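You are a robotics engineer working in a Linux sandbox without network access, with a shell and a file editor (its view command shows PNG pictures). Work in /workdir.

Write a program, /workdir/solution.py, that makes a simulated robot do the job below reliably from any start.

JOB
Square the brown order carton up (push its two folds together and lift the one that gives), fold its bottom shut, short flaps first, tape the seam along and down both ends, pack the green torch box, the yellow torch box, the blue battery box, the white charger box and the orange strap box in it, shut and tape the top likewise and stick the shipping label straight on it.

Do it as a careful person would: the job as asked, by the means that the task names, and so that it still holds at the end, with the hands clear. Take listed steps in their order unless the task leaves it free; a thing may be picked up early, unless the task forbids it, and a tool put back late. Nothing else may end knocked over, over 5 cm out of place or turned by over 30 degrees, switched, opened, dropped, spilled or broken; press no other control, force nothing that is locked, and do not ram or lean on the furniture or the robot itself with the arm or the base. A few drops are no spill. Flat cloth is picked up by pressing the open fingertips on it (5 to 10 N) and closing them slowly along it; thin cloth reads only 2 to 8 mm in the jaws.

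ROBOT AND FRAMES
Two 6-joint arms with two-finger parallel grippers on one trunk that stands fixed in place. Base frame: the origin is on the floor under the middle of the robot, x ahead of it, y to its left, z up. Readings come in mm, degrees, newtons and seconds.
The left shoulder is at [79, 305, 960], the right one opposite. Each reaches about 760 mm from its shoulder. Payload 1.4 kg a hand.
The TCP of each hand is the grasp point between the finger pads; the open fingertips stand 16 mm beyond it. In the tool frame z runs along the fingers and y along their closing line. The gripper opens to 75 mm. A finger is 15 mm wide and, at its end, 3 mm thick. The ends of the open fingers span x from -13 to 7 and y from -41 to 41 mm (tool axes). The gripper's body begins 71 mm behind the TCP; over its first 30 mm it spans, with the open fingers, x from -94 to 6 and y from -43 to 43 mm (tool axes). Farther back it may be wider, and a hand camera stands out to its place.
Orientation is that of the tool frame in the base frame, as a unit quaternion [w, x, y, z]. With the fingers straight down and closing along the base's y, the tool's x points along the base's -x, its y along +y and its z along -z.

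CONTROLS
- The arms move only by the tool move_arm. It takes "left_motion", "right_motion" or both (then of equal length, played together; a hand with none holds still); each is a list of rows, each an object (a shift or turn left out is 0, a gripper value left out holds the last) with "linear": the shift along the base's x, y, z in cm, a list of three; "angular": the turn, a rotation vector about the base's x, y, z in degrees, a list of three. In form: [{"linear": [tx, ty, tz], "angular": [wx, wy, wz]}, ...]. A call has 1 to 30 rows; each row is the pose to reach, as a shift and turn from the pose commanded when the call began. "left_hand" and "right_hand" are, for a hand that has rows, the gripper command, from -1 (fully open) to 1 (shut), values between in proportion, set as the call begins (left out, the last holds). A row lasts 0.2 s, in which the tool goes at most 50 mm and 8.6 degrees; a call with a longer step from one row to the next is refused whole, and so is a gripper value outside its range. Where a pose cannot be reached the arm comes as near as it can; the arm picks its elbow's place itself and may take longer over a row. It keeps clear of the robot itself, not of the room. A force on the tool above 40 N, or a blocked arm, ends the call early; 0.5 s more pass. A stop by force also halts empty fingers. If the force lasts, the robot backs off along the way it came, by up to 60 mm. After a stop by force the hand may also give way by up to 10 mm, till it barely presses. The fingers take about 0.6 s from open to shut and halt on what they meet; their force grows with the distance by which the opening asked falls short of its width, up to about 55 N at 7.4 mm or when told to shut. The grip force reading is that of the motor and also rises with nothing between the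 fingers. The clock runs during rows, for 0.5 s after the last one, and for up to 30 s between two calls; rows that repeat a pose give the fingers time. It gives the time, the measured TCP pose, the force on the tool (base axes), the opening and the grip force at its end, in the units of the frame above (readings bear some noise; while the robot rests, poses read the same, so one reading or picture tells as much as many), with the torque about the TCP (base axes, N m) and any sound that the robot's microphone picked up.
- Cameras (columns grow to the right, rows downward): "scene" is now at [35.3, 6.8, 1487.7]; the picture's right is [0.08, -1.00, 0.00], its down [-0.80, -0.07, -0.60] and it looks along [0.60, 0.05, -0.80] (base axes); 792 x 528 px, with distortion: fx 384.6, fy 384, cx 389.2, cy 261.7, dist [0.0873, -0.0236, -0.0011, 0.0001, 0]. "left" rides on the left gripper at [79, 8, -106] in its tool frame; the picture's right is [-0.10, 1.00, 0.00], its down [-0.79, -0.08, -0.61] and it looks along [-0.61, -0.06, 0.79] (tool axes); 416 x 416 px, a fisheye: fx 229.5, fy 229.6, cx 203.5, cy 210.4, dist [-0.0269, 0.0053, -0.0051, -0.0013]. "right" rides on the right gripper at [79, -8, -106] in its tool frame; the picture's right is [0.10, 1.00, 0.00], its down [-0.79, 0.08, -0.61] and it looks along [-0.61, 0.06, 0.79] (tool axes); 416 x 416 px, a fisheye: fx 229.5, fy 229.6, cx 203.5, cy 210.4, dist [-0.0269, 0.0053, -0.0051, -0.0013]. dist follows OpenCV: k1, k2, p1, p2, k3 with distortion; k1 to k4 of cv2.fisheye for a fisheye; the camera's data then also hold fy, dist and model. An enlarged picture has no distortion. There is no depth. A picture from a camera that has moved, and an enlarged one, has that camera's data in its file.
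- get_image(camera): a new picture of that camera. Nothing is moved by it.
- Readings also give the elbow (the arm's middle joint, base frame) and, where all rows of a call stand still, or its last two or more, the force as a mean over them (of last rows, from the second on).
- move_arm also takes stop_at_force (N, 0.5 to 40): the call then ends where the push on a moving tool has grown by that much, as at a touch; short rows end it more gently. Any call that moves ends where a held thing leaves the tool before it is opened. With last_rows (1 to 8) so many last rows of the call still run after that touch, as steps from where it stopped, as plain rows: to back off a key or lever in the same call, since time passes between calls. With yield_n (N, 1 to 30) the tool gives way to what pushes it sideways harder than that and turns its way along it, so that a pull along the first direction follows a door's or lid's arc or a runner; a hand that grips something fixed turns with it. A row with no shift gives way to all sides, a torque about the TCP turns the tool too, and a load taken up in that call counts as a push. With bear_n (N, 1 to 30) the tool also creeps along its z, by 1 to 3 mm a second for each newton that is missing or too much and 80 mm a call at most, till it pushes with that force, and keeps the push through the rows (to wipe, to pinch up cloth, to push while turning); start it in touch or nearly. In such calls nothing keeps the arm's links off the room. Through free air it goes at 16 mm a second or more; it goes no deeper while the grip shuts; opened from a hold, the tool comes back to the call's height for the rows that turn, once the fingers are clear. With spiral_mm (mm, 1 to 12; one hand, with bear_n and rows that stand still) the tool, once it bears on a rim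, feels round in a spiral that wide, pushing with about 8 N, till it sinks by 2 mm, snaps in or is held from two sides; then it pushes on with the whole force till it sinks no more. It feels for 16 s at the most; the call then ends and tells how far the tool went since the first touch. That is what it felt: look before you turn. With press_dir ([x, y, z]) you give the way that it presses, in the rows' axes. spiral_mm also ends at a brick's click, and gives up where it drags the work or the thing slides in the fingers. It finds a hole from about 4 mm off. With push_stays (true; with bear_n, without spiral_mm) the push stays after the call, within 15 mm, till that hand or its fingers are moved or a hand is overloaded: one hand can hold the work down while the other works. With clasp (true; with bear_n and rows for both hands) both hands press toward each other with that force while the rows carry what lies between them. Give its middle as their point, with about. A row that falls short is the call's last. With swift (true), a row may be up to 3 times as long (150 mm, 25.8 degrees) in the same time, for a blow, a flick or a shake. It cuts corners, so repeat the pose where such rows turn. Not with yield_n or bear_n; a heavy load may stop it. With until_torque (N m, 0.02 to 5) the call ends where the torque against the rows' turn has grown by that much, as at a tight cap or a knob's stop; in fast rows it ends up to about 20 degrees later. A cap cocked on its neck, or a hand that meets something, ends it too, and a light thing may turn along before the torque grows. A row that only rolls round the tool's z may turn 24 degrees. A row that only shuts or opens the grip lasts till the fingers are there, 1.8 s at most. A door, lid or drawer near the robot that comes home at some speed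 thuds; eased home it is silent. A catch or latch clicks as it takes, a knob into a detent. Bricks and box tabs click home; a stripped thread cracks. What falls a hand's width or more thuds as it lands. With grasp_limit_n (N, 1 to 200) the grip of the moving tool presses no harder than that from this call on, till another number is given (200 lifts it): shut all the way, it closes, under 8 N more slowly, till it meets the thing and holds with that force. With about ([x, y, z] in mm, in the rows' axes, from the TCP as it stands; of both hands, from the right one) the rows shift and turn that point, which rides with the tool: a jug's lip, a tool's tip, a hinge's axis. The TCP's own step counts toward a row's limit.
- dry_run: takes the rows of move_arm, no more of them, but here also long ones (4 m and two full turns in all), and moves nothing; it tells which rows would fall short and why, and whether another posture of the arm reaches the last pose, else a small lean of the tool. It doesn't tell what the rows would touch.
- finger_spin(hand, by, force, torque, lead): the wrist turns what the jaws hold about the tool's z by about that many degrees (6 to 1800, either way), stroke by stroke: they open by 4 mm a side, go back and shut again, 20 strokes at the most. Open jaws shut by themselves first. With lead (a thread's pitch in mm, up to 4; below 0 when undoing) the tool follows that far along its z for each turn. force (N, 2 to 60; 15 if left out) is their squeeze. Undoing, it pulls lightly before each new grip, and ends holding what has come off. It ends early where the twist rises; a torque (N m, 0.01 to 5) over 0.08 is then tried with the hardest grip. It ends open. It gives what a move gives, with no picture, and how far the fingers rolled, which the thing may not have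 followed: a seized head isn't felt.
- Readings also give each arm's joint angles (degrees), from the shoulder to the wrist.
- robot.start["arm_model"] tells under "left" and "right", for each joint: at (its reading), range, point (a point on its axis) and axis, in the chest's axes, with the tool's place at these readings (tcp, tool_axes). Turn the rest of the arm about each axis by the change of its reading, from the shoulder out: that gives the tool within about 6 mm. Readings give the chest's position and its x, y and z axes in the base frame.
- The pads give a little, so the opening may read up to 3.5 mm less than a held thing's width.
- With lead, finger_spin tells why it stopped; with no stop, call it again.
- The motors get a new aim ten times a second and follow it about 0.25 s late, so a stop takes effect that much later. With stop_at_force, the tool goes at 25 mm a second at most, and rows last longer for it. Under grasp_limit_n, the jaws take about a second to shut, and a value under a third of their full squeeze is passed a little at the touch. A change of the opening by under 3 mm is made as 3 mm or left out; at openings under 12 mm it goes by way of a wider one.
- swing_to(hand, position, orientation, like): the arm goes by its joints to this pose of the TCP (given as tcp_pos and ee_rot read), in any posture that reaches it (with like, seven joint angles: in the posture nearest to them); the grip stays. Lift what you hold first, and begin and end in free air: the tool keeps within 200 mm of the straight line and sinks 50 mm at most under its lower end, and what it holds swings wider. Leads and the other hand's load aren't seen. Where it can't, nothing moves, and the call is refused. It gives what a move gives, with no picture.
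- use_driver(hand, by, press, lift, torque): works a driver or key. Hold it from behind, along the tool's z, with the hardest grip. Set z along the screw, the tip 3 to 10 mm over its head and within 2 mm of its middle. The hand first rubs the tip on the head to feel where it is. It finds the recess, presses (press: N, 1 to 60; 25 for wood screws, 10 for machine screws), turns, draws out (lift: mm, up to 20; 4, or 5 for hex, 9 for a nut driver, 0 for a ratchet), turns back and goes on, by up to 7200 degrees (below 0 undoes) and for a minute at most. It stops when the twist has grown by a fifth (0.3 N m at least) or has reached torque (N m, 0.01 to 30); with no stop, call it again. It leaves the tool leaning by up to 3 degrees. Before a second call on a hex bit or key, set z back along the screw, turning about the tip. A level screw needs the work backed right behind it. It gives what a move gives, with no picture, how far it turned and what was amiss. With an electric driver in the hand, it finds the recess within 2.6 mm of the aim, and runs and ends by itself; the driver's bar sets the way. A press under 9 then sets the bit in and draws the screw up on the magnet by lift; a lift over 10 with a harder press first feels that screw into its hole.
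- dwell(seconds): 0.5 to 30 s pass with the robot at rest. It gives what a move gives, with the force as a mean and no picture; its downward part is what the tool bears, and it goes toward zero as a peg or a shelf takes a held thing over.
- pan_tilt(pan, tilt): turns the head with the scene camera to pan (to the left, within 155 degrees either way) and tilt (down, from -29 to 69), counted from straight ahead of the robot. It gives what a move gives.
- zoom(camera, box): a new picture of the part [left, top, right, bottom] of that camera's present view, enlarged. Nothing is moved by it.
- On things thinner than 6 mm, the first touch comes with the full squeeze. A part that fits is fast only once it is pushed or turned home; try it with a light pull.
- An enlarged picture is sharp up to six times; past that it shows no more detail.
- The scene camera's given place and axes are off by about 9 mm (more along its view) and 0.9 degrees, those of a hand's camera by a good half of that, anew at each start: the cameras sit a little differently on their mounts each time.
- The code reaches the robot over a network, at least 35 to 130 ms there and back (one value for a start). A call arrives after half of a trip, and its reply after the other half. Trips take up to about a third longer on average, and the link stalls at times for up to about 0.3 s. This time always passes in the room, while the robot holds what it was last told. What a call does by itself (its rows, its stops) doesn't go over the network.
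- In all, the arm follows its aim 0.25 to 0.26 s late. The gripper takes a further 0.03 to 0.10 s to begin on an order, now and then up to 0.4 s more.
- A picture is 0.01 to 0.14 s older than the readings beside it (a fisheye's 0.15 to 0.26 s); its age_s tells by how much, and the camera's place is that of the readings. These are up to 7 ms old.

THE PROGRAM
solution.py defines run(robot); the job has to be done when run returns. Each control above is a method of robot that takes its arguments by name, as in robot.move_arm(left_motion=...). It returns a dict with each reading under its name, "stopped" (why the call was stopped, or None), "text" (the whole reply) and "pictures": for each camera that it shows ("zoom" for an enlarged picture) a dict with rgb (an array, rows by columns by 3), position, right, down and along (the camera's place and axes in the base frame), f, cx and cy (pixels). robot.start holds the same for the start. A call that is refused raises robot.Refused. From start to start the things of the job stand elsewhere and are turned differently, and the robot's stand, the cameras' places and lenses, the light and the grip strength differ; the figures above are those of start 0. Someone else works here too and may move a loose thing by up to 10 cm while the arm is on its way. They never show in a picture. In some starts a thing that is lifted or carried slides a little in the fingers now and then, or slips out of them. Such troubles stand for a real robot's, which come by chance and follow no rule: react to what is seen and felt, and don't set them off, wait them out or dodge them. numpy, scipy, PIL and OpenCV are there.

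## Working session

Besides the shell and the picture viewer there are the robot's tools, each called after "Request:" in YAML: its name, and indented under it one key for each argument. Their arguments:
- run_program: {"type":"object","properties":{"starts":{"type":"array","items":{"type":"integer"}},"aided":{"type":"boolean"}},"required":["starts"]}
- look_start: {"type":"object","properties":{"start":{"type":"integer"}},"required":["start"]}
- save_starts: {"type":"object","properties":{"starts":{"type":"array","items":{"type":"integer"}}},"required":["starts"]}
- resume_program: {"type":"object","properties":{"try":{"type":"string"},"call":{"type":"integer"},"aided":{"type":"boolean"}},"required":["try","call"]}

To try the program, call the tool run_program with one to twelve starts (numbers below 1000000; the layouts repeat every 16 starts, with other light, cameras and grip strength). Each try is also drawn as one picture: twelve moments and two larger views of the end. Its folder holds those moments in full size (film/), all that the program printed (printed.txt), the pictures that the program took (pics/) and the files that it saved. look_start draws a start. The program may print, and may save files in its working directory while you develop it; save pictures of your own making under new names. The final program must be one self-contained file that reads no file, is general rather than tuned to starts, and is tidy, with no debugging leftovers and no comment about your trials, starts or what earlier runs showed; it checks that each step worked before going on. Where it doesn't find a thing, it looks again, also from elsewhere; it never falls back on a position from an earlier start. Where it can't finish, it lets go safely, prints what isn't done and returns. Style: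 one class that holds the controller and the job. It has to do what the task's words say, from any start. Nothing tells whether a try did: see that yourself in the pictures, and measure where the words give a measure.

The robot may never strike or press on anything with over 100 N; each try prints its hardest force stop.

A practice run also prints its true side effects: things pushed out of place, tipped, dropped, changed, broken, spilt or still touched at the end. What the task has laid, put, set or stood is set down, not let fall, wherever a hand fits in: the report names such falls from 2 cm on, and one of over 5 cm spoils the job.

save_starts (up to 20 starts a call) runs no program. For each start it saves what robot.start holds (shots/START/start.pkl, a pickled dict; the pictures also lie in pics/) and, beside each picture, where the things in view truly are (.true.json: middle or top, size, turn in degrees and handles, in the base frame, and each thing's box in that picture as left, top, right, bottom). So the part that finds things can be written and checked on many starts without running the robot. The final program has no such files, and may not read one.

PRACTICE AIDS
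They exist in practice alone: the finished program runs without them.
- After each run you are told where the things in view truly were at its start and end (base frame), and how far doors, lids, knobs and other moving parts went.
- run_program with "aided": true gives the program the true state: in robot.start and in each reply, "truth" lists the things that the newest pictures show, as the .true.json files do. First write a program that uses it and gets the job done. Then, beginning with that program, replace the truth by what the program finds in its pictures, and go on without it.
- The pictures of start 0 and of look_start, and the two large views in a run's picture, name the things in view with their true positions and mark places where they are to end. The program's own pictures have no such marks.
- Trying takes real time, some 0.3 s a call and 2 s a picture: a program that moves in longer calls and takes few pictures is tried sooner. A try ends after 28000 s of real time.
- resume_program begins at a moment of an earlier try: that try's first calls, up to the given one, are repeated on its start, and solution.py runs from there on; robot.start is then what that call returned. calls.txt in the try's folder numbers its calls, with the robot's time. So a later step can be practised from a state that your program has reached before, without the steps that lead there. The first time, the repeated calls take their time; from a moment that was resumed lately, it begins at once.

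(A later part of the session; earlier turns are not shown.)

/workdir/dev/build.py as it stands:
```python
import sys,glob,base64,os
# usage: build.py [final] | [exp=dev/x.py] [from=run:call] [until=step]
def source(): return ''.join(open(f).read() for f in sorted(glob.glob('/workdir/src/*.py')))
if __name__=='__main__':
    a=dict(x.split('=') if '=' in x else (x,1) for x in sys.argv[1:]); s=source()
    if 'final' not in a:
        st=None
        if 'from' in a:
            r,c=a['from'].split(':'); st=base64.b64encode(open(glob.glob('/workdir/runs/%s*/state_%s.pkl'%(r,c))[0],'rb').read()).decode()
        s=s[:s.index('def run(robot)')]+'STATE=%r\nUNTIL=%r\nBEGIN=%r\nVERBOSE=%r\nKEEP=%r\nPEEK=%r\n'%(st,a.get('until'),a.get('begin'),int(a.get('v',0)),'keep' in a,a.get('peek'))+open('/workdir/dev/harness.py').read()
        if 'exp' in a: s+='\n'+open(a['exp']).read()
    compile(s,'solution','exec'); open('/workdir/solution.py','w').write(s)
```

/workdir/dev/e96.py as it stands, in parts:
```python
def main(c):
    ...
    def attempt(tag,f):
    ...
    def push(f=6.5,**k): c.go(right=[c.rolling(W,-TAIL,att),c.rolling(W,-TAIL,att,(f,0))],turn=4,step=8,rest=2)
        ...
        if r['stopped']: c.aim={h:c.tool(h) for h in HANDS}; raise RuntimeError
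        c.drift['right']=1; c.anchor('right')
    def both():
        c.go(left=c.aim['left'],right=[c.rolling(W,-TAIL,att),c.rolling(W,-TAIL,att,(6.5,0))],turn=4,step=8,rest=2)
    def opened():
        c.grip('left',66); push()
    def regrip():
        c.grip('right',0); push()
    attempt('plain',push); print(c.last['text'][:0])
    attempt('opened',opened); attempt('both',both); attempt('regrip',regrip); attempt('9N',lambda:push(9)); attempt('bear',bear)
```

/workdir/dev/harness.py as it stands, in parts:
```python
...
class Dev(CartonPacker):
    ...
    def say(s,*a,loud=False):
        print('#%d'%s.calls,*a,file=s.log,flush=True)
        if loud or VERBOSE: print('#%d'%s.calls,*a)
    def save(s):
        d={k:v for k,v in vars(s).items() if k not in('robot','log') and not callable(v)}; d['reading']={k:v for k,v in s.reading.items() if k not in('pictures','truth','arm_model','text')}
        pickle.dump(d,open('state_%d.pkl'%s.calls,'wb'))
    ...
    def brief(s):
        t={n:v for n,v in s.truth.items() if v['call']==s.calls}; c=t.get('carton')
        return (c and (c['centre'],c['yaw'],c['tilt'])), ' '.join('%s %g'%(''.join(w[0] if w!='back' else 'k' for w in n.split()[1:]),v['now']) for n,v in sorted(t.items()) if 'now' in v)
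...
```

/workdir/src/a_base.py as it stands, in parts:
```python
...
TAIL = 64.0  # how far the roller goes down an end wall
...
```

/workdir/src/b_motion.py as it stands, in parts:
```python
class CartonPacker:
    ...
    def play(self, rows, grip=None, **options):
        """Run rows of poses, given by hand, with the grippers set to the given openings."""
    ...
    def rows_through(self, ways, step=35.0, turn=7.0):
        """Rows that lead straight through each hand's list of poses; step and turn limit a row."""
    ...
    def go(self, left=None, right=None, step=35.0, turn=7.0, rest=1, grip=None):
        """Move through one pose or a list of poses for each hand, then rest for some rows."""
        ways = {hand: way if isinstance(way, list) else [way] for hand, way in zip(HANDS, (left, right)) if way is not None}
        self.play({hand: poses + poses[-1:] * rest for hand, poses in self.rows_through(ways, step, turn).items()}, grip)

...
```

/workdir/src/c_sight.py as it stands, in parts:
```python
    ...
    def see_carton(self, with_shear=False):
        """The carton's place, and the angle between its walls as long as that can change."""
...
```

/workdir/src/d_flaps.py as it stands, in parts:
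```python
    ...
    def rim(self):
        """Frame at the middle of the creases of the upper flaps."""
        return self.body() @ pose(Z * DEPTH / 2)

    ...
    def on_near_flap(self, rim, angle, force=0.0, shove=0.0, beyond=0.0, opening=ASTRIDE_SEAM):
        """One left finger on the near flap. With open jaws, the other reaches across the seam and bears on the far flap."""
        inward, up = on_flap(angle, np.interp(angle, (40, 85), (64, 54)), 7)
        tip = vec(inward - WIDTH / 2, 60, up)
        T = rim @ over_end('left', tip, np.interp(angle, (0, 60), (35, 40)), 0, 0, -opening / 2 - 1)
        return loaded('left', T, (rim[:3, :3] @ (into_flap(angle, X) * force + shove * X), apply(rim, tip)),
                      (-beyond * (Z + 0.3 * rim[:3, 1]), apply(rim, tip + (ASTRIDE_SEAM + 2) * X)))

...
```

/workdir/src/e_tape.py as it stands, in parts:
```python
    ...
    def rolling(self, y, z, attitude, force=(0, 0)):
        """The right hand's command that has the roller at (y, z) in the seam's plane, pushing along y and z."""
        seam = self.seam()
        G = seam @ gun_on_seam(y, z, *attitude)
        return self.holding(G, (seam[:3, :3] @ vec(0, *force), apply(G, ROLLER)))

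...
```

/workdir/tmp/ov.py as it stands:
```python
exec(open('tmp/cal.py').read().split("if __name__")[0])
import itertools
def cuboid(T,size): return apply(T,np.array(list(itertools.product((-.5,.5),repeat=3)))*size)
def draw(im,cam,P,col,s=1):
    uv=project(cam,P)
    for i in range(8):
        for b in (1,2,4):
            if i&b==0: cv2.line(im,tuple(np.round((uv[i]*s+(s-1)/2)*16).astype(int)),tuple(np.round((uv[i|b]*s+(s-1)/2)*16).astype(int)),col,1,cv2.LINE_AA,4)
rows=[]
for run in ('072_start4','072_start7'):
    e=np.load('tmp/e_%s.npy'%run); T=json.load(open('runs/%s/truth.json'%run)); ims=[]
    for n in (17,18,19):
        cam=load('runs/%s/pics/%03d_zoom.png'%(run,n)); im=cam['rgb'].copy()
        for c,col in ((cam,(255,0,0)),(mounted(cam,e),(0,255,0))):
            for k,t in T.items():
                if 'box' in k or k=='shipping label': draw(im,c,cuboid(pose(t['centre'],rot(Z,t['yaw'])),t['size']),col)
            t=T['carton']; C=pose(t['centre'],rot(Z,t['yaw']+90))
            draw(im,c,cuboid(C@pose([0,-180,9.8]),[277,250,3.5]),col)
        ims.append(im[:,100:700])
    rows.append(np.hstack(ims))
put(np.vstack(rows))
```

Request:
resume_program:
  try: "148_start61"
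  call: 185
  aided: true

```text
start 61: the program ran to its end; ended at 365 s after 43 calls; force stops 0; side effects: od gun is still touched; od carton back bottom is still touched; od carton front bottom is still touched; picture: runs/152_start61/film.png
truly, at the start (base frame, mm): green torch box middle [682.0, 429.0, 776.0], turned -109.0 degrees; brown order carton inside top [452.0, 130.0, 833.0], turned -95.0 degrees; yellow torch box middle [597.0, 459.0, 776.0], turned -109.0 degrees; blue battery box middle [539.0, 534.0, 759.0], turned -109.0 degrees; white charger box middle [505.0, 436.0, 765.0], turned -109.0 degrees; orange strap box middle [456.0, 508.0, 760.0], turned -109.0 degrees; shipping label middle [628.0, -420.0, 823.0], turned -91.0 degrees; brown order carton back bottom flap middle [386.0, -45.0, 752.0], turned to 0.0 degrees (shut 90.0, open 0.0); brown order carton right bottom flap middle [387.0, -80.0, 745.0], turned to -0.0 degrees (shut 90.0, open 0.0); brown order carton front bottom flap middle [401.0, 134.0, 742.0], turned to 0.0 degrees (shut 90.0, open 0.0); brown order carton left bottom flap middle [407.0, 169.0, 749.0], turned to 0.0 degrees (shut 90.0, open 0.0); brown order carton back wall middle [480.0, -52.0, 752.0], turned to 178.0 degrees (shut 90.0, open 0.0); brown order carton left wall middle [497.0, 162.0, 749.0], turned to 2.0 degrees (shut 90.0, open 0.0); brown order carton back top flap middle [573.0, -60.0, 752.0], turned to 0.0 degrees (shut 90.0, open 0.0); brown order carton front top flap middle [588.0, 119.0, 742.0], turned to 0.0 degrees (shut 90.0, open 0.0); brown order carton left top flap middle [587.0, 155.0, 749.0], turned to 0.0 degrees (shut 90.0, open 0.0)
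truly, at the end (base frame, mm): brown order carton middle [357.0, 19.0, 879.0], turned -96.0 degrees; green torch box middle [682.0, 429.0, 776.0], turned -109.0 degrees; brown order carton inside top [449.0, 10.0, 921.0], turned -96.0 degrees; yellow torch box middle [597.0, 459.0, 776.0], turned -109.0 degrees; white charger box middle [505.0, 436.0, 765.0], turned -109.0 degrees; shipping label middle [628.0, -420.0, 823.0], turned -91.0 degrees; brown order carton left bottom flap middle [459.0, 94.0, 923.0], turned to 89.9 degrees (shut 90.0, open 0.0); brown order carton front bottom flap middle [403.0, 14.0, 927.0], turned to 90.1 degrees (shut 90.0, open 0.0); brown order carton back bottom flap middle [495.0, 12.0, 928.0], turned to 88.9 degrees (shut 90.0, open 0.0); red tape gun middle [461.0, -230.0, 977.0], turned 117.0 degrees; brown order carton left wall middle [462.0, 139.0, 879.0], turned to 91.9 degrees (shut 90.0, open 0.0); brown order carton back wall middle [541.0, 7.0, 879.0], turned to 88.1 degrees (shut 90.0, open 0.0); brown order carton right bottom flap middle [439.0, -68.0, 923.0], turned to 89.9 degrees (shut 90.0, open 0.0); brown order carton left top flap middle [462.0, 139.0, 789.0], turned to -0.0 degrees (shut 90.0, open 0.0); brown order carton front top flap middle [360.0, 19.0, 785.0], turned to 3.1 degrees (shut 90.0, open 0.0); brown order carton right wall middle [437.0, -113.0, 879.0], turned to 91.9 degrees (shut 90.0, open 0.0)
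truly, parts that move: brown order carton back bottom flap turns from 90 (shut) to 0 (open) degrees: 0 at the start, 0 to 90.2 on the way, 88.9 at the end; brown order carton right bottom flap turns from 90 (shut) to 0 (open) degrees: -0 at the start, -0 to 90 on the way, 89.9 at the end; brown order carton front bottom flap turns from 90 (shut) to 0 (open) degrees: 0 at the start, 0 to 90.3 on the way, 90.1 at the end; brown order carton left bottom flap turns from 90 (shut) to 0 (open) degrees: 0 at the start, 0 to 90 on the way, 89.9 at the end; brown order carton back wall turns from 90 (shut) to 0 (open) degrees: 178 at the start, 88 to 178 on the way, 88.1 at the end; brown order carton left wall turns from 90 (shut) to 0 (open) degrees: 2 at the start, 2 to 92 on the way, 91.9 at the end; brown order carton back top flap turns from 90 (shut) to 0 (open) degrees: 0 at the start, 0 to 0 on the way, 0 at the end; brown order carton front top flap turns from 90 (shut) to 0 (open) degrees: 0 at the start, 0 to 3.1 on the way, 3.1 at the end
#186 ! spy:2230<push:2234 ['stopped in row 10 (right hand): the arm was blocked; the commanded pose is now the measured one']
#188 plain BLOCKED [-0.1, 0.3, -3.8] [453.4, -191.5, 1031.6]

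#194 ! spy:2230<push:2234 ['stopped in row 12 (right hand): the arm was blocked; the commanded pose is now the measured one']
#196 opened BLOCKED [-0.4, -0.9, -2.1] [456.9, -192.3, 1032.5]
#201 ! spy:2230<both:2241 ['stopped in row 12 (right hand): the arm was blocked; the commanded pose is now the measured one']
#203 both BLOCKED [0.5, 0.2, -2.9] [456.8, -192.2, 1030.4]
#209 ! spy:2230<push:2234 ['stopped in row 12 (right hand): the arm was blocked; the commanded pose is now the measured one']
#211 regrip BLOCKED [0.7, 0.1, -3.1] [457.6, -191.8, 1031.5]
#216 ! spy:2230<push:2234 ['stopped in row 14 (right hand): the arm was blocked; the commanded pose is now the measured one']
#218 9N BLOCKED [0.8, -0.5, -2.9] [456.2, -192.3, 1031.4]
clock: 360.2
left_tcp_pos: [448.6, 78.0, 935.2]
left_ee_rot: [0.262, 0.67, 0.615, -0.321]
left_ft_force: [0.0, -0.4, 11.8]
left_mean force: [-0.63, -0.1, 11.79]
left_moment: [-0.08, 0.06, 0.0]
left_grip_width: 65.7
left_gripper_force: 0.1
left_joint angles: [17.3, 32.3, 0.0, 79.0, 58.4, 41.8, -73.0]
left_elbow: [214.1, 252.1, 1182.9]
right_tcp_pos: [459.5, -178.7, 1061.8]
right_ee_rot: [0.762, 0.107, 0.639, 0.013]
right_ft_force: [-1.6, -2.9, -4.0]
right_mean force: [-2.1, -3.82, -3.87]
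right_moment: [-0.25, -0.05, 0.12]
right_grip_width: 21.8
right_gripper_force: 54.2
right_joint angles: [31.1, -4.0, 0.0, 147.6, -65.5, 128.9, 2.9]
right_elbow: [61.2, -299.0, 1223.0]
right joints allow a turn about the tool's z of: [100.0, -120.0]
chest position: [0.1, 0.0, 959.9]
chest axes: [[1.0, 0.0, 0.0001], [0.0, 1.0, 0.0001], [-0.0001, -0.0001, 1.0]]
head pan, tilt: [0.1, 53.0]
stops so far: 5
#225 bear ok [-1.8  1.8 38.8] [2.5, 1.0, -4.6] [ 460.8 -187.2 1064. ] ['', '', '']
#226 END step 5 t=362 cpu=1
```

```bash
cd /workdir && grep -h "was blocked" runs/1[0-4][0-9]_*/log.txt | grep '!' | grep squeeze | cut -c1-110
python3 - <<'E'
s=open('/workdir/dev/e96.py').read()
s=s[:s.index("    attempt('plain'")]
s+='''
    def mode(**k):
        rows=c.rows_through({'right':[c.rolling(W,-TAIL,att),c.rolling(W,-TAIL,att,(6.5,0))]},8,4)['right']
        c.play({'right':rows+rows[-1:]*2},**k)
    def single():
        c.go(left=[c.on_near_flap(c.rim(), 90, 8)],step=12); c.go(left=c.on_near_flap(c.rim(), 90, 14,opening=0),grip={'left':0},step=6,rest=3); c.see_carton(); c.say(c.brief(),loud=True); push()
    def through():
        c.go(right=[c.rolling(W,-TAIL,att),*[c.rolling(W,-TAIL,att,(6.5,0))]*6,c.rolling(W,-23,att,(6,0)),c.rolling(W,-20,att,(2,0))],turn=4,step=8,rest=2)
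    attempt('force',lambda:mode(stop_at_force=40)); attempt('swift',lambda:mode(swift=True)); attempt('torque',lambda:mode(until_torque=5))
    attempt('yield',lambda:mode(yield_n=30)); attempt('through',through); attempt('after',push); attempt('single',single)
'''
open('/workdir/dev/e96.py','w').write(s)
E
python3 dev/build.py exp=dev/e96.py from=148_start61:185
```

```text
#63 ! squeeze:1064<pop:1070 ['stopped in row 13 (right hand): the arm was blocked (hand on something outside);
#66 ! squeeze:1975<main:1977 ['stopped in row 4 (right hand): the arm was blocked (hand on something outside);
#73 ! squeeze:1975<main:1980 ['stopped in row 5 (right hand): the arm was blocked; the commanded pose is now t
#64 ! squeeze:1093<pop:1105 ['stopped in row 18 (right hand): the arm was blocked (hand on something outside);
#83 ! squeeze:1093<pop:1105 ['stopped in row 18 (right hand): the arm was blocked (hand on something outside);
#127 ! squeeze:1093<pop:1105 ['stopped in row 18 (right hand): the arm was blocked (hand on something outside)
```

Request:
resume_program:
  try: "148_start61"
  call: 185
  aided: true

```text
start 61: the program ran to its end; ended at 380 s after 49 calls; force stops 0; side effects: od gun is still touched; od carton front bottom is still touched; picture: runs/153_start61/film.png
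truly, at the start (base frame, mm): green torch box middle [682.0, 429.0, 776.0], turned -109.0 degrees; brown order carton inside top [452.0, 130.0, 833.0], turned -95.0 degrees; yellow torch box middle [597.0, 459.0, 776.0], turned -109.0 degrees; blue battery box middle [539.0, 534.0, 759.0], turned -109.0 degrees; white charger box middle [505.0, 436.0, 765.0], turned -109.0 degrees; orange strap box middle [456.0, 508.0, 760.0], turned -109.0 degrees; shipping label middle [628.0, -420.0, 823.0], turned -91.0 degrees; brown order carton back bottom flap middle [386.0, -45.0, 752.0], turned to 0.0 degrees (shut 90.0, open 0.0); brown order carton right bottom flap middle [387.0, -80.0, 745.0], turned to -0.0 degrees (shut 90.0, open 0.0); brown order carton front bottom flap middle [401.0, 134.0, 742.0], turned to 0.0 degrees (shut 90.0, open 0.0); brown order carton left bottom flap middle [407.0, 169.0, 749.0], turned to 0.0 degrees (shut 90.0, open 0.0); brown order carton back wall middle [480.0, -52.0, 752.0], turned to 178.0 degrees (shut 90.0, open 0.0); brown order carton left wall middle [497.0, 162.0, 749.0], turned to 2.0 degrees (shut 90.0, open 0.0); brown order carton back top flap middle [573.0, -60.0, 752.0], turned to 0.0 degrees (shut 90.0, open 0.0); brown order carton front top flap middle [588.0, 119.0, 742.0], turned to 0.0 degrees (shut 90.0, open 0.0); brown order carton left top flap middle [587.0, 155.0, 749.0], turned to 0.0 degrees (shut 90.0, open 0.0)
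truly, at the end (base frame, mm): brown order carton middle [359.0, 19.0, 879.0], turned -96.0 degrees; green torch box middle [682.0, 429.0, 776.0], turned -109.0 degrees; brown order carton inside top [451.0, 10.0, 921.0], turned -96.0 degrees; yellow torch box middle [597.0, 459.0, 776.0], turned -109.0 degrees; white charger box middle [505.0, 436.0, 765.0], turned -109.0 degrees; shipping label middle [628.0, -420.0, 823.0], turned -91.0 degrees; brown order carton left bottom flap middle [461.0, 93.0, 923.0], turned to 90.0 degrees (shut 90.0, open 0.0); brown order carton front bottom flap middle [405.0, 14.0, 927.0], turned to 90.3 degrees (shut 90.0, open 0.0); red tape gun middle [461.0, -231.0, 979.0], turned 121.0 degrees; brown order carton back bottom flap middle [506.0, 10.0, 954.0], turned to 53.1 degrees (shut 90.0, open 0.0); brown order carton left wall middle [464.0, 139.0, 879.0], turned to 92.0 degrees (shut 90.0, open 0.0); brown order carton back wall middle [543.0, 7.0, 879.0], turned to 88.0 degrees (shut 90.0, open 0.0); brown order carton right bottom flap middle [441.0, -68.0, 923.0], turned to 90.0 degrees (shut 90.0, open 0.0); brown order carton left top flap middle [463.0, 139.0, 789.0], turned to -0.0 degrees (shut 90.0, open 0.0); brown order carton front top flap middle [361.0, 19.0, 785.0], turned to 1.8 degrees (shut 90.0, open 0.0); brown order carton right wall middle [439.0, -113.0, 879.0], turned to 92.0 degrees (shut 90.0, open 0.0)
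truly, parts that move: brown order carton back bottom flap turns from 90 (shut) to 0 (open) degrees: 0 at the start, 0 to 90.2 on the way, 53.1 at the end; brown order carton right bottom flap turns from 90 (shut) to 0 (open) degrees: -0 at the start, -0 to 90 on the way, 90 at the end; brown order carton front bottom flap turns from 90 (shut) to 0 (open) degrees: 0 at the start, 0 to 90.3 on the way, 90.3 at the end; brown order carton left bottom flap turns from 90 (shut) to 0 (open) degrees: 0 at the start, 0 to 90 on the way, 90 at the end; brown order carton back wall turns from 90 (shut) to 0 (open) degrees: 178 at the start, 88 to 178 on the way, 88 at the end; brown order carton left wall turns from 90 (shut) to 0 (open) degrees: 2 at the start, 2 to 92 on the way, 92 at the end; brown order carton back top flap turns from 90 (shut) to 0 (open) degrees: 0 at the start, 0 to 0 on the way, 0 at the end; brown order carton front top flap turns from 90 (shut) to 0 (open) degrees: 0 at the start, 0 to 3.2 on the way, 1.8 at the end
#186 ! spy:2230<mode:2249 ['stopped in row 10 (right hand): the arm was blocked; the commanded pose is now the measured one']
#188 force BLOCKED [0.1, 0.4, -3.4] [453.6, -192.1, 1031.7]
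#193 ! spy:2230<mode:2249 ['stopped in row 12 (right hand): the arm was blocked; the commanded pose is now the measured one']
#195 swift BLOCKED [0.1, -0.1, -2.4] [458.8, -191.9, 1030.5]
#200 ! spy:2230<mode:2249 ['stopped in row 12 (right hand): the arm was blocked; the commanded pose is now the measured one']
#202 torque BLOCKED [0.1, 0.4, -2.5] [457.5, -191.9, 1031.1]
#207 ! spy:2230<mode:2249 ['stopped in row 12 (right hand): the arm was blocked; the commanded pose is now the measured one']
#209 yield BLOCKED [-0.5, -0.4, -3.1] [457.1, -191.8, 1032.2]
#214 through ok [-2.4  4.1 42.1] [-0.6, -1.7, -3.6] [ 459.1 -188.3 1107.9] ['', '', '']
#216 ! spy:2230<push:2234 ['stopped in row 12 (right hand): the arm was blocked; the commanded pose is now the measured one']
#218 after BLOCKED [0.7, 0.2, -3.0] [457.2, -192.3, 1030.6]
#225 (([360.0, 19.0, 879.0], -96.0, 90), 'kbf 53.5 kw 88 fbf 90.3 ftf 1.4 lbf 90 ltf -0 lw 92 rbf 90')
#226 ! spy:2230<push:2234 ['stopped in row 12 (right hand): the arm was blocked; the commanded pose is now the measured one']
#228 single BLOCKED [0.1, 0.1, -2.4] [457.4, -191.9, 1032.8]
#232 END step 5 t=376 cpu=1
```

```bash
cd /workdir && for r in runs/147_start* runs/138_start5*; do echo -n "$(basename $r) "; grep "ROLL sight" $r/log.txt | head -1 | sed -E 's/array//; s/  +/ /g' | cut -c1-120 | tr '\n' ' '; grep -A16 "travel:[0-9]*<tape_right_end" $r/log.txt | grep "ROLL (" | sed -n 2p | sed -E 's/.*->//'; done; sed -n 1,12p runs/153_start61/calls.txt | cut -c1-100; ls runs/147_start61/pics | grep -E "^17[7-9]|^180"
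```

```text
147_start49 #153 ROLL sight [ 7.1 1.8 -8.5] ('centre err', ([0.6, 1. , 3.4]), 113.0, 114, 85, 86)  [  -1.2 -136.6   -8.9] ['rip']
147_start51 #158 ROLL sight [ 7. 2. -6.9] ('centre err', ([1.6, 2.7, 5.3]), 109.0, 114, 85, 86)  [  -0.2 -136.2   -8.7] ['rip']
147_start53 #159 ROLL sight [ -0.3 -11.4 -6.3] ('centre err', ([ 5.5, -10.5, -13.1]), 131.0, 119, 85, 85)  [  -2.6 -108.3    7.8] ['rip']
147_start54 #175 ROLL sight [-1.1 0.3 -6.4] ('centre err', ([-4.9, -1.2, 6.6]), 90.0, 78, 90, 92)  [  -0.6 -136.6   -8. ] ['rip']
147_start57 #167 ROLL sight [-1.1 -4. -3.4] ('centre err', ([ 2.4, -5.1, -6.4]), 121.0, 115, 85, 86)  [  -1.2 -136.6   -9. ] ['rip']
147_start58 #166 ROLL sight [ 5.3 -13.7 -8.5] ('centre err', ([ 8.2, -12.6, -10.4]), 121.0, 119, 87, 85)  [  -1.9 -136.8   -7.2] ['rip']
147_start60 #160 ROLL sight [-4.6 -5. -8.1] ('centre err', ([-8.5, -0.8, 4. ]), 127.0, 114, 83, 86)  [  -0.4 -137.2   -8. ] ['rip']
147_start61 #179 ROLL sight [ -2. -7.3 -10.8] ('centre err', ([-16. , -2.3, 23. ]), 120.0, 107, 85, 86) 147_start64 #152 ROLL sight [ -5.4 -10.4 -8.8] ('centre err', ([-6.4, -7.8, -1.8]), 134.0, 115, 83, 86)  [  -1.4 -136.7   -7.8] ['rip']
147_start67 #163 ROLL sight [ 5.2 0.2 -7.9] ('centre err', ([0.2, 2.7, 3.5]), 111.0, 112, 85, 86)  [  -1.4 -136.5   -7.2] ['rip', 'rip']
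138_start50 #158 ROLL sight [ 3.7 -10.1 -11.3] ('centre err', ([-1.6, -7.8, 0.2]), 131.0, 119, 84, 85)  [   0.1 -136.2   -7.6] ['rip']
138_start51 138_start52 #156 ROLL sight [ 9.8 5.5 -3.3] ('centre err', ([7.5, 6.3, 0.5]), 102.0, 113, 87, 86)  [   3.5 -128.2    3. ] ['rip', 'rip']
138_start53 #240 ROLL sight [-3.2 -8.5 -6.1] ('centre err', ([ 1.4, -8.6, -12.3]), 117.0, 110, 85, 85)  [  -1.5 -124.6    0.4] ['rip']
138_start55 #152 ROLL sight [ 8.2 1.6 -4.1] ('centre err', ([ 9.4, 0.5, -7.8]), 108.0, 119, 87, 85)  [  -1.5 -109.2    6.4] ['rip']
138_start56 #186 ROLL sight [18.3 6.4 -7.2] ('centre err', ([11.7, 4.8, -2.7]), 119.0, 135, 83, 81)  [  -0.2 -112.3    7.5] ['rip']
138_start58 #158 ROLL sight [ 6.3 -13.6 -7.2] ('centre err', ([ 8.7, -12.5, -10.2]), 129.0, 125, 87, 85)  [  -0.9 -136.5   -8.9] ['rip', 'rip']
138_start59 #156 ROLL sight [13.4 1.2 -2.8] ('centre err', ([ 16.7, 0. , -10.7]), 98.0, 114, 88, 86)  [   0.1 -110.4   11.3] ['rip']
1 2.6 s move_arm
2 7.9 s move_arm
3 9.6 s pan_tilt
4 9.7 s get_image
5 11.2 s pan_tilt
6 11.3 s get_image
7 13.1 s pan_tilt
8 13.2 s get_image
9 14.7 s pan_tilt
10 14.7 s get_image
11 16.4 s pan_tilt
12 16.5 s get_image
177_zoom.json
177_zoom.png
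178_zoom.json
178_zoom.png
179_zoom.json
179_zoom.png
180_scene.json
180_scene.png
```

```bash
cd /workdir && grep "ROLL sight" runs/147_start61/log.txt | cut -c1-130; grep -n "ROLL sight" runs/147_start49/log.txt | head -1 | cut -c1-30; grep -A4 "grip:[0-9]*<take_gun" runs/147_start61/log.txt | grep -E " r p " | cut -c1-150 | head -12; cp runs/147_start61/pics/179_zoom.png tmp/a.png; cp runs/147_start49/pics/153_zoom.png tmp/b.png; python3 -c "
from PIL import Image
a=Image.open('tmp/a.png');b=Image.open('tmp/b.png');w=600;h=int(a.height*w/a.width);s=Image.new('RGB',(2*w,h));s.paste(a.resize((w,h)),(0,0));s.paste(b.resize((w,h)),(w,0));s.save('tmp/s.png')"
```

```text
#179 ROLL sight [ -2.   -7.3 -10.8] ('centre err', array([-16. ,  -2.3,  23. ]), 120.0, 107, 85, 86)
#200 ROLL sight [ -3.7  -6.3 -10.3] ('centre err', array([-17.1,  -3.3,  23.1]), 127.0, 108, 84, 85)
#221 ROLL sight [-17.9  -7.1  -7.5] ('centre err', array([-28.3,  -3. ,  24.6]), 98.0, 63, 88, 94)
224:#153 ROLL sight [ 7.1  1.8
#47 grip:742<take_gun:1501 r p [ 511.9 -279.9  771.5] lag [-0.1 -0.6 -3.1] F [-1.  -0.2  1.6] w 21.8 q [ 3 47 87 31 91  2]
#48 take_gun:1506<lay_gun_ready:1538 r p [ 511.4 -279.8  838.3] lag [20.   1.9 22.3] F [ 0.2 -0.6 -5.3] w 21.8 q [ 2 40 82 42 90  2]
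#49 travel:835<lay_gun:1514 r p [ 475.7 -351.7  834.3] lag [ 7.1 -8.5 10.1] F [-1.3  0.2 -3.1] w 21.8 q [ -7  37  87  55 105  93]
#50 lay_gun:1515<lay_gun_ready:1540 r p [ 471.4 -348.6  770.1] lag [ 3.1 -5.2 -0.5] F [-1.1  0.5  0.2] w 21.8 q [ -7  44  92  46 104  94]
#51 grip:742<lay_gun:1517 r p [ 471.5 -350.4  770.7] lag [ 3.  -3.2 -1.2] F [-1.3 -0.3  0. ] w 59.8 q [ -7  44  92  46 105  94]
#175 grip:742<take_gun:1501 r p [ 471.3 -349.5  770.7] lag [-2.1  2.2 -2.1] F [ 1.3 -1.2  1.2] w 21.8 q [ -6  43  93  43  76 -89]
#176 take_gun:1506<tape_seam:1712 r p [ 472.6 -348.   838.3] lag [ 7.7 -8.4 15.1] F [ 0.2 -0.5 -5. ] w 21.8 q [ -6  36  88  55  76 -89]
#177 travel:835<tape_right_end:1650 r p [ 455.5 -250.  1065.8] lag [-1.6 -0.2 38.1] F [ 1.8 -0.6 -4.9] w 21.8 q [ 16 -14 153 -60 114   7]
#196 grip:742<take_gun:1501 r p [ 479.6 -353.8  771.8] lag [-2.3  1.2 -3.4] F [-2.  -0.2  1. ] w 22.1 q [ -7  44  91  44  76 -88]
#197 take_gun:1506<tape_seam:1712 r p [ 481.  -354.2  840.9] lag [ 7.6 -6.4 14.1] F [ 4.8 -0.6 -5. ] w 21.8 q [ -7  38  84  57  76 -88]
#198 travel:835<tape_right_end:1650 r p [ 450.6 -248.8 1064.6] lag [-3.1  0.7 39. ] F [ 1.1  0.5 -4.2] w 21.8 q [ 17 -15 154 -60 115   6]
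#217 grip:742<take_gun:1501 r p [ 480.9 -352.8  770.1] lag [-2.5  1.6 -2.6] F [1.  0.  1.5] w 22.0 q [ -7  45  91  43  76 -87]cp: cannot stat 'runs/147_start49/pics/153_zoom.png': No such file or directory
```

View /workdir/tmp/s.png

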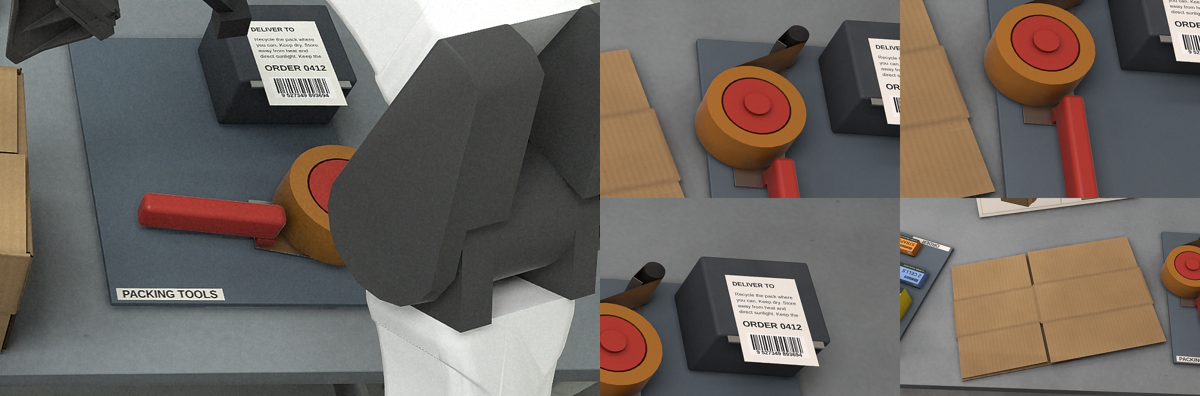

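```bash
cd /workdir && python3 dev/picn.py 3 460 147_start61:179,200 147_start49:153
```

```text
(no output)
```

View /workdir/tmp/s.png

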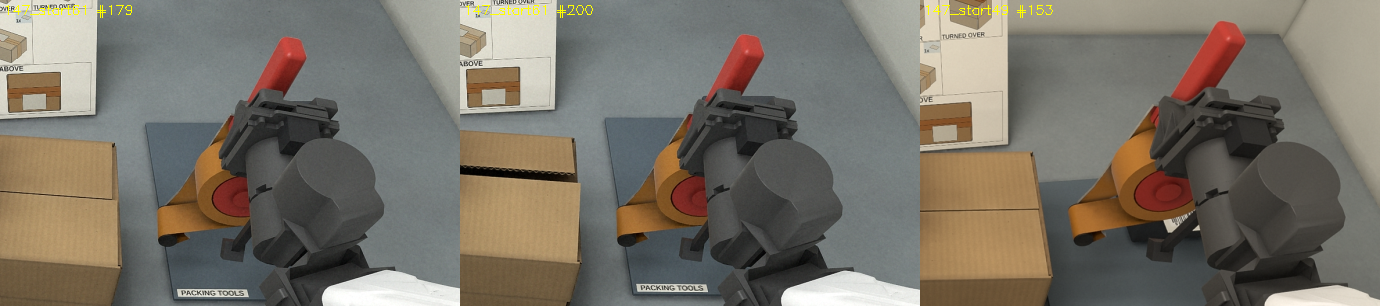

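```bash
cd /workdir && cat dev/off.py && sed -n 420,616p src/a_base.py
```

```text
# offline: state + picture of a call
import sys,glob,pickle,json,re,os
sys.path.insert(0,'/workdir/dev')
from build import source
exec(source())
np.set_printoptions(precision=2,suppress=True,linewidth=200)
from picn import pics_of
def load(run,call):
    c=CartonPacker.__new__(CartonPacker); vars(c).update(pickle.load(open('/workdir/runs/%s/state_%d.pkl'%(run,call),'rb'))); return c

def view_of(run,call,c):
    f=pics_of(run)[call]; j=json.load(open(f[:-3]+'json')); v={k:np.array(x) if isinstance(x,list) else x for k,x in j.items()}
    v['rgb']=cv2.imread(f)[...,::-1].copy(); return remounted(v,c.mount)
import time
class Fake:
    """ideal arms: they reach every row"""
    class Refused(Exception): pass
    def __init__(s):
        s.T={h:forward(h,PARKED) for h in HANDS}; s.w={h:0. for h in HANDS}; s.hook=None; s.clock=0.; s.start=s.reply()
    def reply(s):
        r=dict(stopped=None,text='',clock=s.clock)
        for h in HANDS:
            x,y,z,w=Rotation.from_matrix(s.T[h][:3,:3]).as_quat(); r.update({h+'_tcp_pos':s.T[h][:3,3].copy(),h+'_ee_rot':[w,x,y,z],h+'_grip_width':s.w[h],h+'_joint angles':[0]*7,h+'_ft_force':[0,0,0]})
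        return r
    def move_arm(s,**k):
        A=dict(s.T); hands=[h for h in HANDS if h+'_motion' in k]
        for h in hands:
            if h+'_hand' in k: s.w[h]=(1-k[h+'_hand'])*37.5
        for i in range(len(k[hands[0]+'_motion'])):
            for h in hands:
                row=k[h+'_motion'][i]; s.T[h]=pose(A[h][:3,3]+10*np.array(row['linear']),from_rotvec(row['angular'])@A[h][:3,:3])
            s.clock+=.2
            if s.hook: s.hook(hands)
        s.clock+=.5; return s.reply()
    def __getattr__(s,n): return lambda **k:s.reply()
        x, y = x * scale, y * scale
    else:
        x, y = x / np.maximum(z, 1), y / np.maximum(z, 1)
        if k is not None:
            r2 = np.minimum(x * x + y * y, 2.5)
            scale = 1 + r2 * (k[0] + r2 * (k[1] + r2 * k[4]))
            x, y = x * scale + 2 * k[2] * x * y + k[3] * (r2 + 2 * x * x), y * scale + k[2] * (r2 + 2 * y * y) + 2 * k[3] * x * y
    return np.stack([view['cx'] + view['f'] * x, view['cy'] + view.get('fy', view['f']) * y], -1)


def on_plane(view, pixels, height):
    """Where the rays through pixels meet a level plane."""
    axes = np.array([view['right'], view['down'], view['along']])
    focus = vec(view['f'], view.get('fy', view['f']))
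    slopes = (np.asarray(pixels, float) - (view['cx'], view['cy'])) / focus
    for _ in range(12):
        rays = np.concatenate([slopes, np.ones(slopes.shape[:-1] + (1,))], -1) @ axes
        slopes = slopes + (pixels - project(view, view['position'] + 100 * rays)) / focus
    return view['position'] + rays * ((height - view['position'][2]) / rays[..., 2])[..., None]


def remounted(view, error):
    """A view corrected by its camera's mounting error: a shift and a rotation vector in its own axes."""
    axes = np.column_stack([view['right'], view['down'], view['along']])
    right, down, along = (axes @ from_rotvec(error[3:])).T
    return dict(view, position=view['position'] + axes @ error[:3], right=right, down=down, along=along)


def halved(view):
    small = cv2.resize(view['rgb'], None, fx=0.5, fy=0.5, interpolation=cv2.INTER_AREA)
    return dict(view, rgb=small, f=view['f'] / 2, cx=view['cx'] / 2 - 0.25, cy=view['cy'] / 2 - 0.25)


def table_grid(step):
    xs, ys = np.meshgrid(np.arange(1000, 200, -step), np.arange(750, -650, -step), indexing='ij')
    return np.stack([xs, ys, np.full(xs.shape, TABLE + 6)], -1)


def sampled(view, image, points):
    """An image's values at points in the room, and which of the points are in view."""
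    pixels = project(view, points).astype(np.float32)
    rays = points - view['position']
    seen = (rays @ view['along'] > 0.5 * np.linalg.norm(rays, axis=-1)) & (pixels > 12).all(-1)
    seen &= (pixels < np.array(image.shape[1::-1]) - 12).all(-1)
    return cv2.remap(image, pixels[..., 0], pixels[..., 1], cv2.INTER_CUBIC, borderMode=cv2.BORDER_REPLICATE), seen


def mounting_error(views):
    """The head camera's mounting error that makes its views of the table agree with one another."""
    step, error = 1.5, np.zeros(6)
    grid, spread = table_grid(step), vec(6, 6, 9, 0.6, 0.6, 0.6)
    tracking = dict(winSize=(19, 19), maxLevel=2)

    def flattened(view):
        image, seen = sampled(view, cv2.cvtColor(view['rgb'], cv2.COLOR_RGB2GRAY).astype(np.float32), grid)
        image = np.log(cv2.GaussianBlur(image, (0, 0), 1.2).clip(0) + 10)
        image = np.clip(128 + 250 * (image - cv2.GaussianBlur(image, (0, 0), 10)), 0, 255).astype(np.uint8)
        return image, cv2.erode(seen.astype(np.uint8), np.ones((21, 21)))

    def residuals(error, matches):
        gaps = [on_plane(remounted(views[i], error), a, TABLE + 6) - on_plane(remounted(views[j], error), b, TABLE + 6)
                for i, j, a, b in matches]
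        return np.concatenate([0.5 * error / spread] + [gap[:, :2].ravel() for gap in gaps])

    for _ in range(2):
        now = [remounted(view, error) for view in views]
        flats, matches = [flattened(view) for view in now], []
        for i, j in itertools.combinations(range(len(views)), 2):
            here = cv2.goodFeaturesToTrack(flats[i][0], 400, 0.02, 8, mask=flats[i][1] & flats[j][1])
            if here is None:
                continue
            there, found, _ = cv2.calcOpticalFlowPyrLK(flats[i][0], flats[j][0], here, None, **tracking)
            back, found_back, _ = cv2.calcOpticalFlowPyrLK(flats[j][0], flats[i][0], there, None, **tracking)
            good = (found & found_back)[:, 0].astype(bool) & (np.linalg.norm(back - here, axis=-1)[:, 0] < 0.4)
            a, b = (grid[0, 0] - step * np.pad(cells[good, 0, ::-1], ((0, 0), (0, 1))) for cells in (here, there))
            matches.append((i, j, project(now[i], a), project(now[j], b)))
        for scale in (2, 0.5):
            error = least_squares(residuals, error, loss='cauchy', f_scale=scale, x_scale=spread, args=(matches,)).x
    return error


def chroma(view):
    """Per pixel: red against blue, green against both, and brightness, all logarithmic."""
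    red, green, blue = np.moveaxis(np.log(view['rgb'].astype(np.float32) + 4), -1, 0)
    return cv2.GaussianBlur(np.dstack([red - blue, green - (red + blue) / 2, (red + green + blue) / 3]), (0, 0), 0.6)


def table_tint(view):
    """The commonest greyish chroma on the table plane."""
    values, seen = sampled(view, cv2.blur(chroma(view), (3, 3)), table_grid(8.0)[:-15])
    values = values[seen & (np.abs(values[..., 0]) < 0.35) & (np.abs(values[..., 1]) < 0.12) & (values[..., 2] > 4.3)]
    trials = np.arange(-0.35, 0.35, 0.005)
    near = np.abs(values[:, :1] - trials) < 0.025
    return np.median(values[near[:, near.sum(0).argmax()], :2], 0)


def table_light(values, tint, unhidden):
    """The brightness that the bare table top has near each pixel, leaving out shadows and the floor."""
    bare = (np.linalg.norm(values[..., :2] - tint, axis=-1) < 0.055) & (values[..., 2] > 4.2)
    bare = cv2.erode(bare * unhidden, np.ones((3, 3)))
    usual = np.median(values[bare > 0, 2])
    for _ in range(3):
        total, weight = (cv2.GaussianBlur(image, (0, 0), 35) for image in ((values[..., 2] - usual) * bare, bare))
        light = usual + total / (weight + 0.003)
        bare = bare * (values[..., 2] > light - 0.1)
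    return light


def tones(values, tint, light):
    """Hue, saturation and brightness of each pixel, relative to the table top's tint and light."""
    warm, green = np.moveaxis(values[..., :2] - tint, -1, 0)
    brightness = values[..., 2] + (4 * (values[..., 2] - 5.5)).clip(0)  # what reads as full white is brighter still
    return (np.degrees(np.arctan2(green, warm)) + 90) % 360 - 90, np.hypot(warm, green), brightness - light


def likeness(view, colour):
    """Per pixel: 1 where it has the colour, -1 where it has another, 0 where that can't be told."""
    _, saturation, light = view['tones']
    score = np.ones_like(light)
    for values, (low, high), soft in zip(view['tones'], COLOURS[colour], (3, min(0.12, abs(COLOURS[colour][1][0]) / 2), 0.1)):
        score = np.minimum(score, np.minimum(values - low, high - values) / soft)
    score = score.clip(-1, 1)
    if colour == 'slate':
        score[(score < 0) & ((saturation > 0.1) | (light < -0.7) | (light > 0.25))] = 0
    elif colour not in ('brown', 'red'):
        score = cv2.morphologyEx(score, cv2.MORPH_CLOSE, np.ones((view['print'],) * 2))
    return score * view['unhidden']


def coloured(colour):
    return lambda view: [likeness(view, colour)]


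def in_large_patch(view, mask, area):
    """Per pixel: whether it belongs to a patch of the mask that covers more than an area on the table."""
    _, labels, stats, middles = cv2.connectedComponentsWithStats(mask.astype(np.uint8))
    depths = (on_plane(view, middles, TABLE) - view['position']) @ view['along']
    return mask & (stats[:, cv2.CC_STAT_AREA] * (depths / view['f']) ** 2 > area)[labels]


def box_scores(view, colour):
    """Scores for the layers of box_layers."""
    score, dark, pale = likeness(view, colour), likeness(view, 'dark'), likeness(view, 'white').clip(0)
    if colour == 'blue':
        score = np.maximum(score, likeness(view, 'pale blue'))
        score[in_large_patch(view, np.maximum(score, likeness(view, 'deep blue')) > 0, 6000)] = -1
    shaded = -0.3 * dark - 0.4 * pale if colour == 'white' else 0.7 * score.clip(0)
    return [np.maximum(score, 0.5 * (dark.clip(0) + pale - 1.2 * view['unhidden'])), 0.5 * (dark.clip(0) - score.clip(0)), shaded]


def outline(view, parts):
    """The picture's area that convex parts, each given by its points, cover together."""
    cover = np.zeros(view['rgb'].shape[:2], np.uint8)
    for points in parts:
        hull = cv2.convexHull(np.round(16 * project(view, points).clip(-2000, 3000)).astype(np.int32))
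        cv2.fillConvexPoly(cover, hull, 255, cv2.LINE_AA, 4)
    return cover


def agreement(view, scores, layers):
    """How well a model fits: 1 if its colour fills its first layer and nothing around it, 0 or less if it doesn't."""
    insides = [outline(view, parts) > 127 for parts in layers]
    whole = np.any(insides, 0).astype(np.uint8)
    ring = cv2.dilate(whole, np.ones((11, 11))) > cv2.dilate(whole, np.ones((5, 5)))
    values = scores[0][insides[0]]
    return 1.15 * values.sum() / (np.abs(values).sum() + 0.15 * len(values) + 1) - 2 * scores[0][ring].clip(0).sum() / (ring.sum() + 1)


def covered(view, scores, layers):
    return sum(outline(view, parts).ravel() @ score.ravel() for parts, score in zip(layers, scores)) / 255


def in_sight(view, layers):
    """The share of a model's first layer that nothing of the robot hides."""
    cover = outline(view, layers[0])
    return (cover * view['unhidden']).sum() / (cover.sum() + 1)


def fitted(view, scores, model, guess, steps, rounds=2):
    """The parameters near guess at which the layers of model(*parameters) cover the best-scoring pixels."""
    steps, move = np.asarray(steps, float), np.zeros(len(steps))
    for size in (1.0, -0.4)[:rounds]:
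        simplex = move + size * np.vstack([np.zeros(len(steps)), np.eye(len(steps))])
        move = minimize(lambda move: 0.5 * move @ move - covered(view, scores, model(*(guess + move * steps))), move,
                        method='Nelder-Mead', options=dict(initial_simplex=simplex, xatol=0.03, fatol=1e9, maxfev=500)).x
    return guess + move * steps


def patches(view, score, height, size):
    """Middles of the largest patches of a colour over the table, joined across gaps of a given size."""
    joined = cv2.morphologyEx((score > 0.3).astype(np.uint8), cv2.MORPH_CLOSE, np.ones((size, size)))
    _, _, stats, middles = cv2.connectedComponentsWithStats(joined)
    order = 1 + np.argsort(-stats[1:, cv2.CC_STAT_AREA])
    points = on_plane(view, middles[order[stats[order, cv2.CC_STAT_AREA] > 25]], height)
    return points[(points[:, 0] > 120) & (points[:, 0] < 1000) & (np.abs(points[:, 1]) < 800)][:10]
```

```bash
cd /workdir && sed -n 1,75p src/c_sight.py; cat dev/ov.py | head -30
```

```text
    # ------------------------------------------------------------ seeing

    def unhidden(self, view, bare=False):
        """Per pixel: 0 where an arm or, unless bare, what it holds is in the way, else 1."""
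        clear = np.ones(view['rgb'].shape[:2], np.float32)
        for hand in HANDS:
            beads = self.beads(hand, solve(hand, self.tool(hand))[0], self.width(hand), bare)
            depths = (beads[:, :3] - view['position']) @ view['along']
            beads, depths = beads[depths > 60], depths[depths > 60]
            for pixel, radius in zip(project(view, beads[:, :3]), view['f'] * (1.15 * beads[:, 3] + 11) / depths):
                cv2.circle(clear, tuple(int(value) for value in pixel.clip(-9000, 9000)), int(radius), 0, -1)
        return clear

    def overview(self):
        """The head's whole view, with its colours worked out and what lies beyond the table masked."""
        view = remounted(self.call('get_image', camera='scene')['pictures']['scene'], self.mount)
        if self.tint is None:
            self.tint = table_tint(view)
        values, unhidden = chroma(view), self.unhidden(view)
        light = table_light(values, self.tint, unhidden)
        self.head = dict(view, size=view['rgb'].shape[1::-1], rgb=None, lights=np.dstack([values[..., 2], light]))
        tiles = corners(solid(pose(), (x, y, TABLE), (130, 200, 0)) for x in range(215, 1020, 130) for y in range(-700, 701, 200))
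        return dict(view, tones=tones(values, self.tint, light), unhidden=unhidden * (outline(view, tiles) > 0), print=3)

    def close_up(self, point, radius, bare=False):
        """An enlarged view from the head of what lies within radius of a point, matched to the overview's exposure."""
        size = np.array(self.head['size'])
        half = radius * self.head['f'] / np.dot(point - self.head['position'], self.head['along'])
        half = np.clip(half, size[1] / 12, size[1] / 2) * size / size[1]
        middle = np.clip(project(self.head, point), half, size - half)
        left, top, right, bottom = box = [int(value) for value in (*(middle - half), *(middle + half))]
        view = halved(remounted(self.call('zoom', camera='scene', box=box)['pictures']['zoom'], self.mount))
        values, unhidden = chroma(view), self.unhidden(view, bare)
        before, light = np.moveaxis(cv2.resize(self.head['lights'][top:bottom, left:right], unhidden.shape[::-1]), -1, 0)
        exposure = np.median((values[..., 2] - before)[unhidden >= unhidden.max()])
        strokes = 3 if view['f'] < 600 else 5  # pixels across printed strokes
        return dict(view, tones=tones(values, self.tint, light + exposure), unhidden=unhidden, print=strokes)

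    def calibrate(self):
        views = []
        for pan, tilt in ((-45, 66), (-30, 35), (30, 35), (45, 66), (0, 68), (0, 53)):
            self.call('pan_tilt', pan=pan, tilt=tilt)
            views.append(self.call('get_image', camera='scene')['pictures']['scene'])
        self.mount = mounting_error(views)

    def search(self, view, scores, model, height, yaws, joined=5):
        """The places (x, y, yaw) at which a model fits patches of its colour, the best first."""
        def cover(place):
            return covered(view, scores, model(*place))

        def fit(place):
            return agreement(view, scores, model(*place))

        def centred(point, yaw):
            moments = cv2.moments(outline(view, sum(model(*point[:2], yaw)[::2], [])) * view['unhidden'])
            middle = on_plane(view, vec(moments['m10'], moments['m01']) / (moments['m00'] + 1), height)
            return vec(*(2 * point - middle)[:2], yaw)

        points = patches(view, scores[0], height, joined)
        behind, beside, _ = apply(inverse(self.poses['card']), points).T
        groups = [sorted((centred(point, yaw) for yaw in yaws), key=cover)[-4:] for point in points[(behind < 0) | (abs(beside) > 260)]]
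        found = [max((fitted(view, scores, model, trial, (12, 12, 8), rounds=1) for trial in group), key=cover)
                 for group in sorted(groups, key=lambda group: fit(group[-1]))[-5:]]
        return sorted((place for place in found if fit(place) > 0), key=fit, reverse=True)

    def locate(self, name, scoring, model, height, radius, yaws, guess=None, joined=5, good=0.6, around=None):
        """A thing's place (x, y, yaw) and a view of it. It is sought at guess, around a point, all over, then with the head turned."""
        def guesses():
            if guess is not None:
                yield guess
            for point in (guess, around):
                if point is not None:
                    view = self.close_up(vec(*point[:2], height), radius + 170)
                    yield from self.search(view, scoring(view), model, height, yaws, joined)[:2]
            for pan in (0, 30, -30):
# overlay: python3 dev/ov.py run call... : picture | score with the estimate (red) after that call
exec(open('/workdir/dev/off.py').read())
def near_view(run,call):
    c=load(run,call-1); v=view_of(run,call,c)
    class R:
        Refused=Exception
    c.call=lambda *a,**k:{'pictures':{'zoom':dict(view_of(run,call,type('o',(),{'mount':np.zeros(6)})))}}
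    return c
if __name__=='__main__':
    run=sys.argv[1]; rows=[]
    for call in map(int,sys.argv[2:]):
        c=near_view(run,call); v=c.close_up(vec(*c.place[:2],c.body((0,0,0))[2,3]),260); d=load(run,call)
        im=v['rgb'][...,::-1].copy(); s=likeness(v,'brown'); sc=cv2.cvtColor((127+127*s).astype(np.uint8),cv2.COLOR_GRAY2BGR)
        for sol,col in ((d.carton_at(),(0,0,255)),(c.solids['card'],(255,0,0))):
            cn,_=cv2.findContours((outline(v,corners(sol))>127).astype(np.uint8),cv2.RETR_EXTERNAL,cv2.CHAIN_APPROX_NONE)
            for x in (im,sc): cv2.drawContours(x,cn,-1,col,1)
        rows.append(np.vstack([im,sc]))
    cv2.imwrite('tmp/s.png',np.hstack(rows)); print(np.hstack(rows).shape)
```

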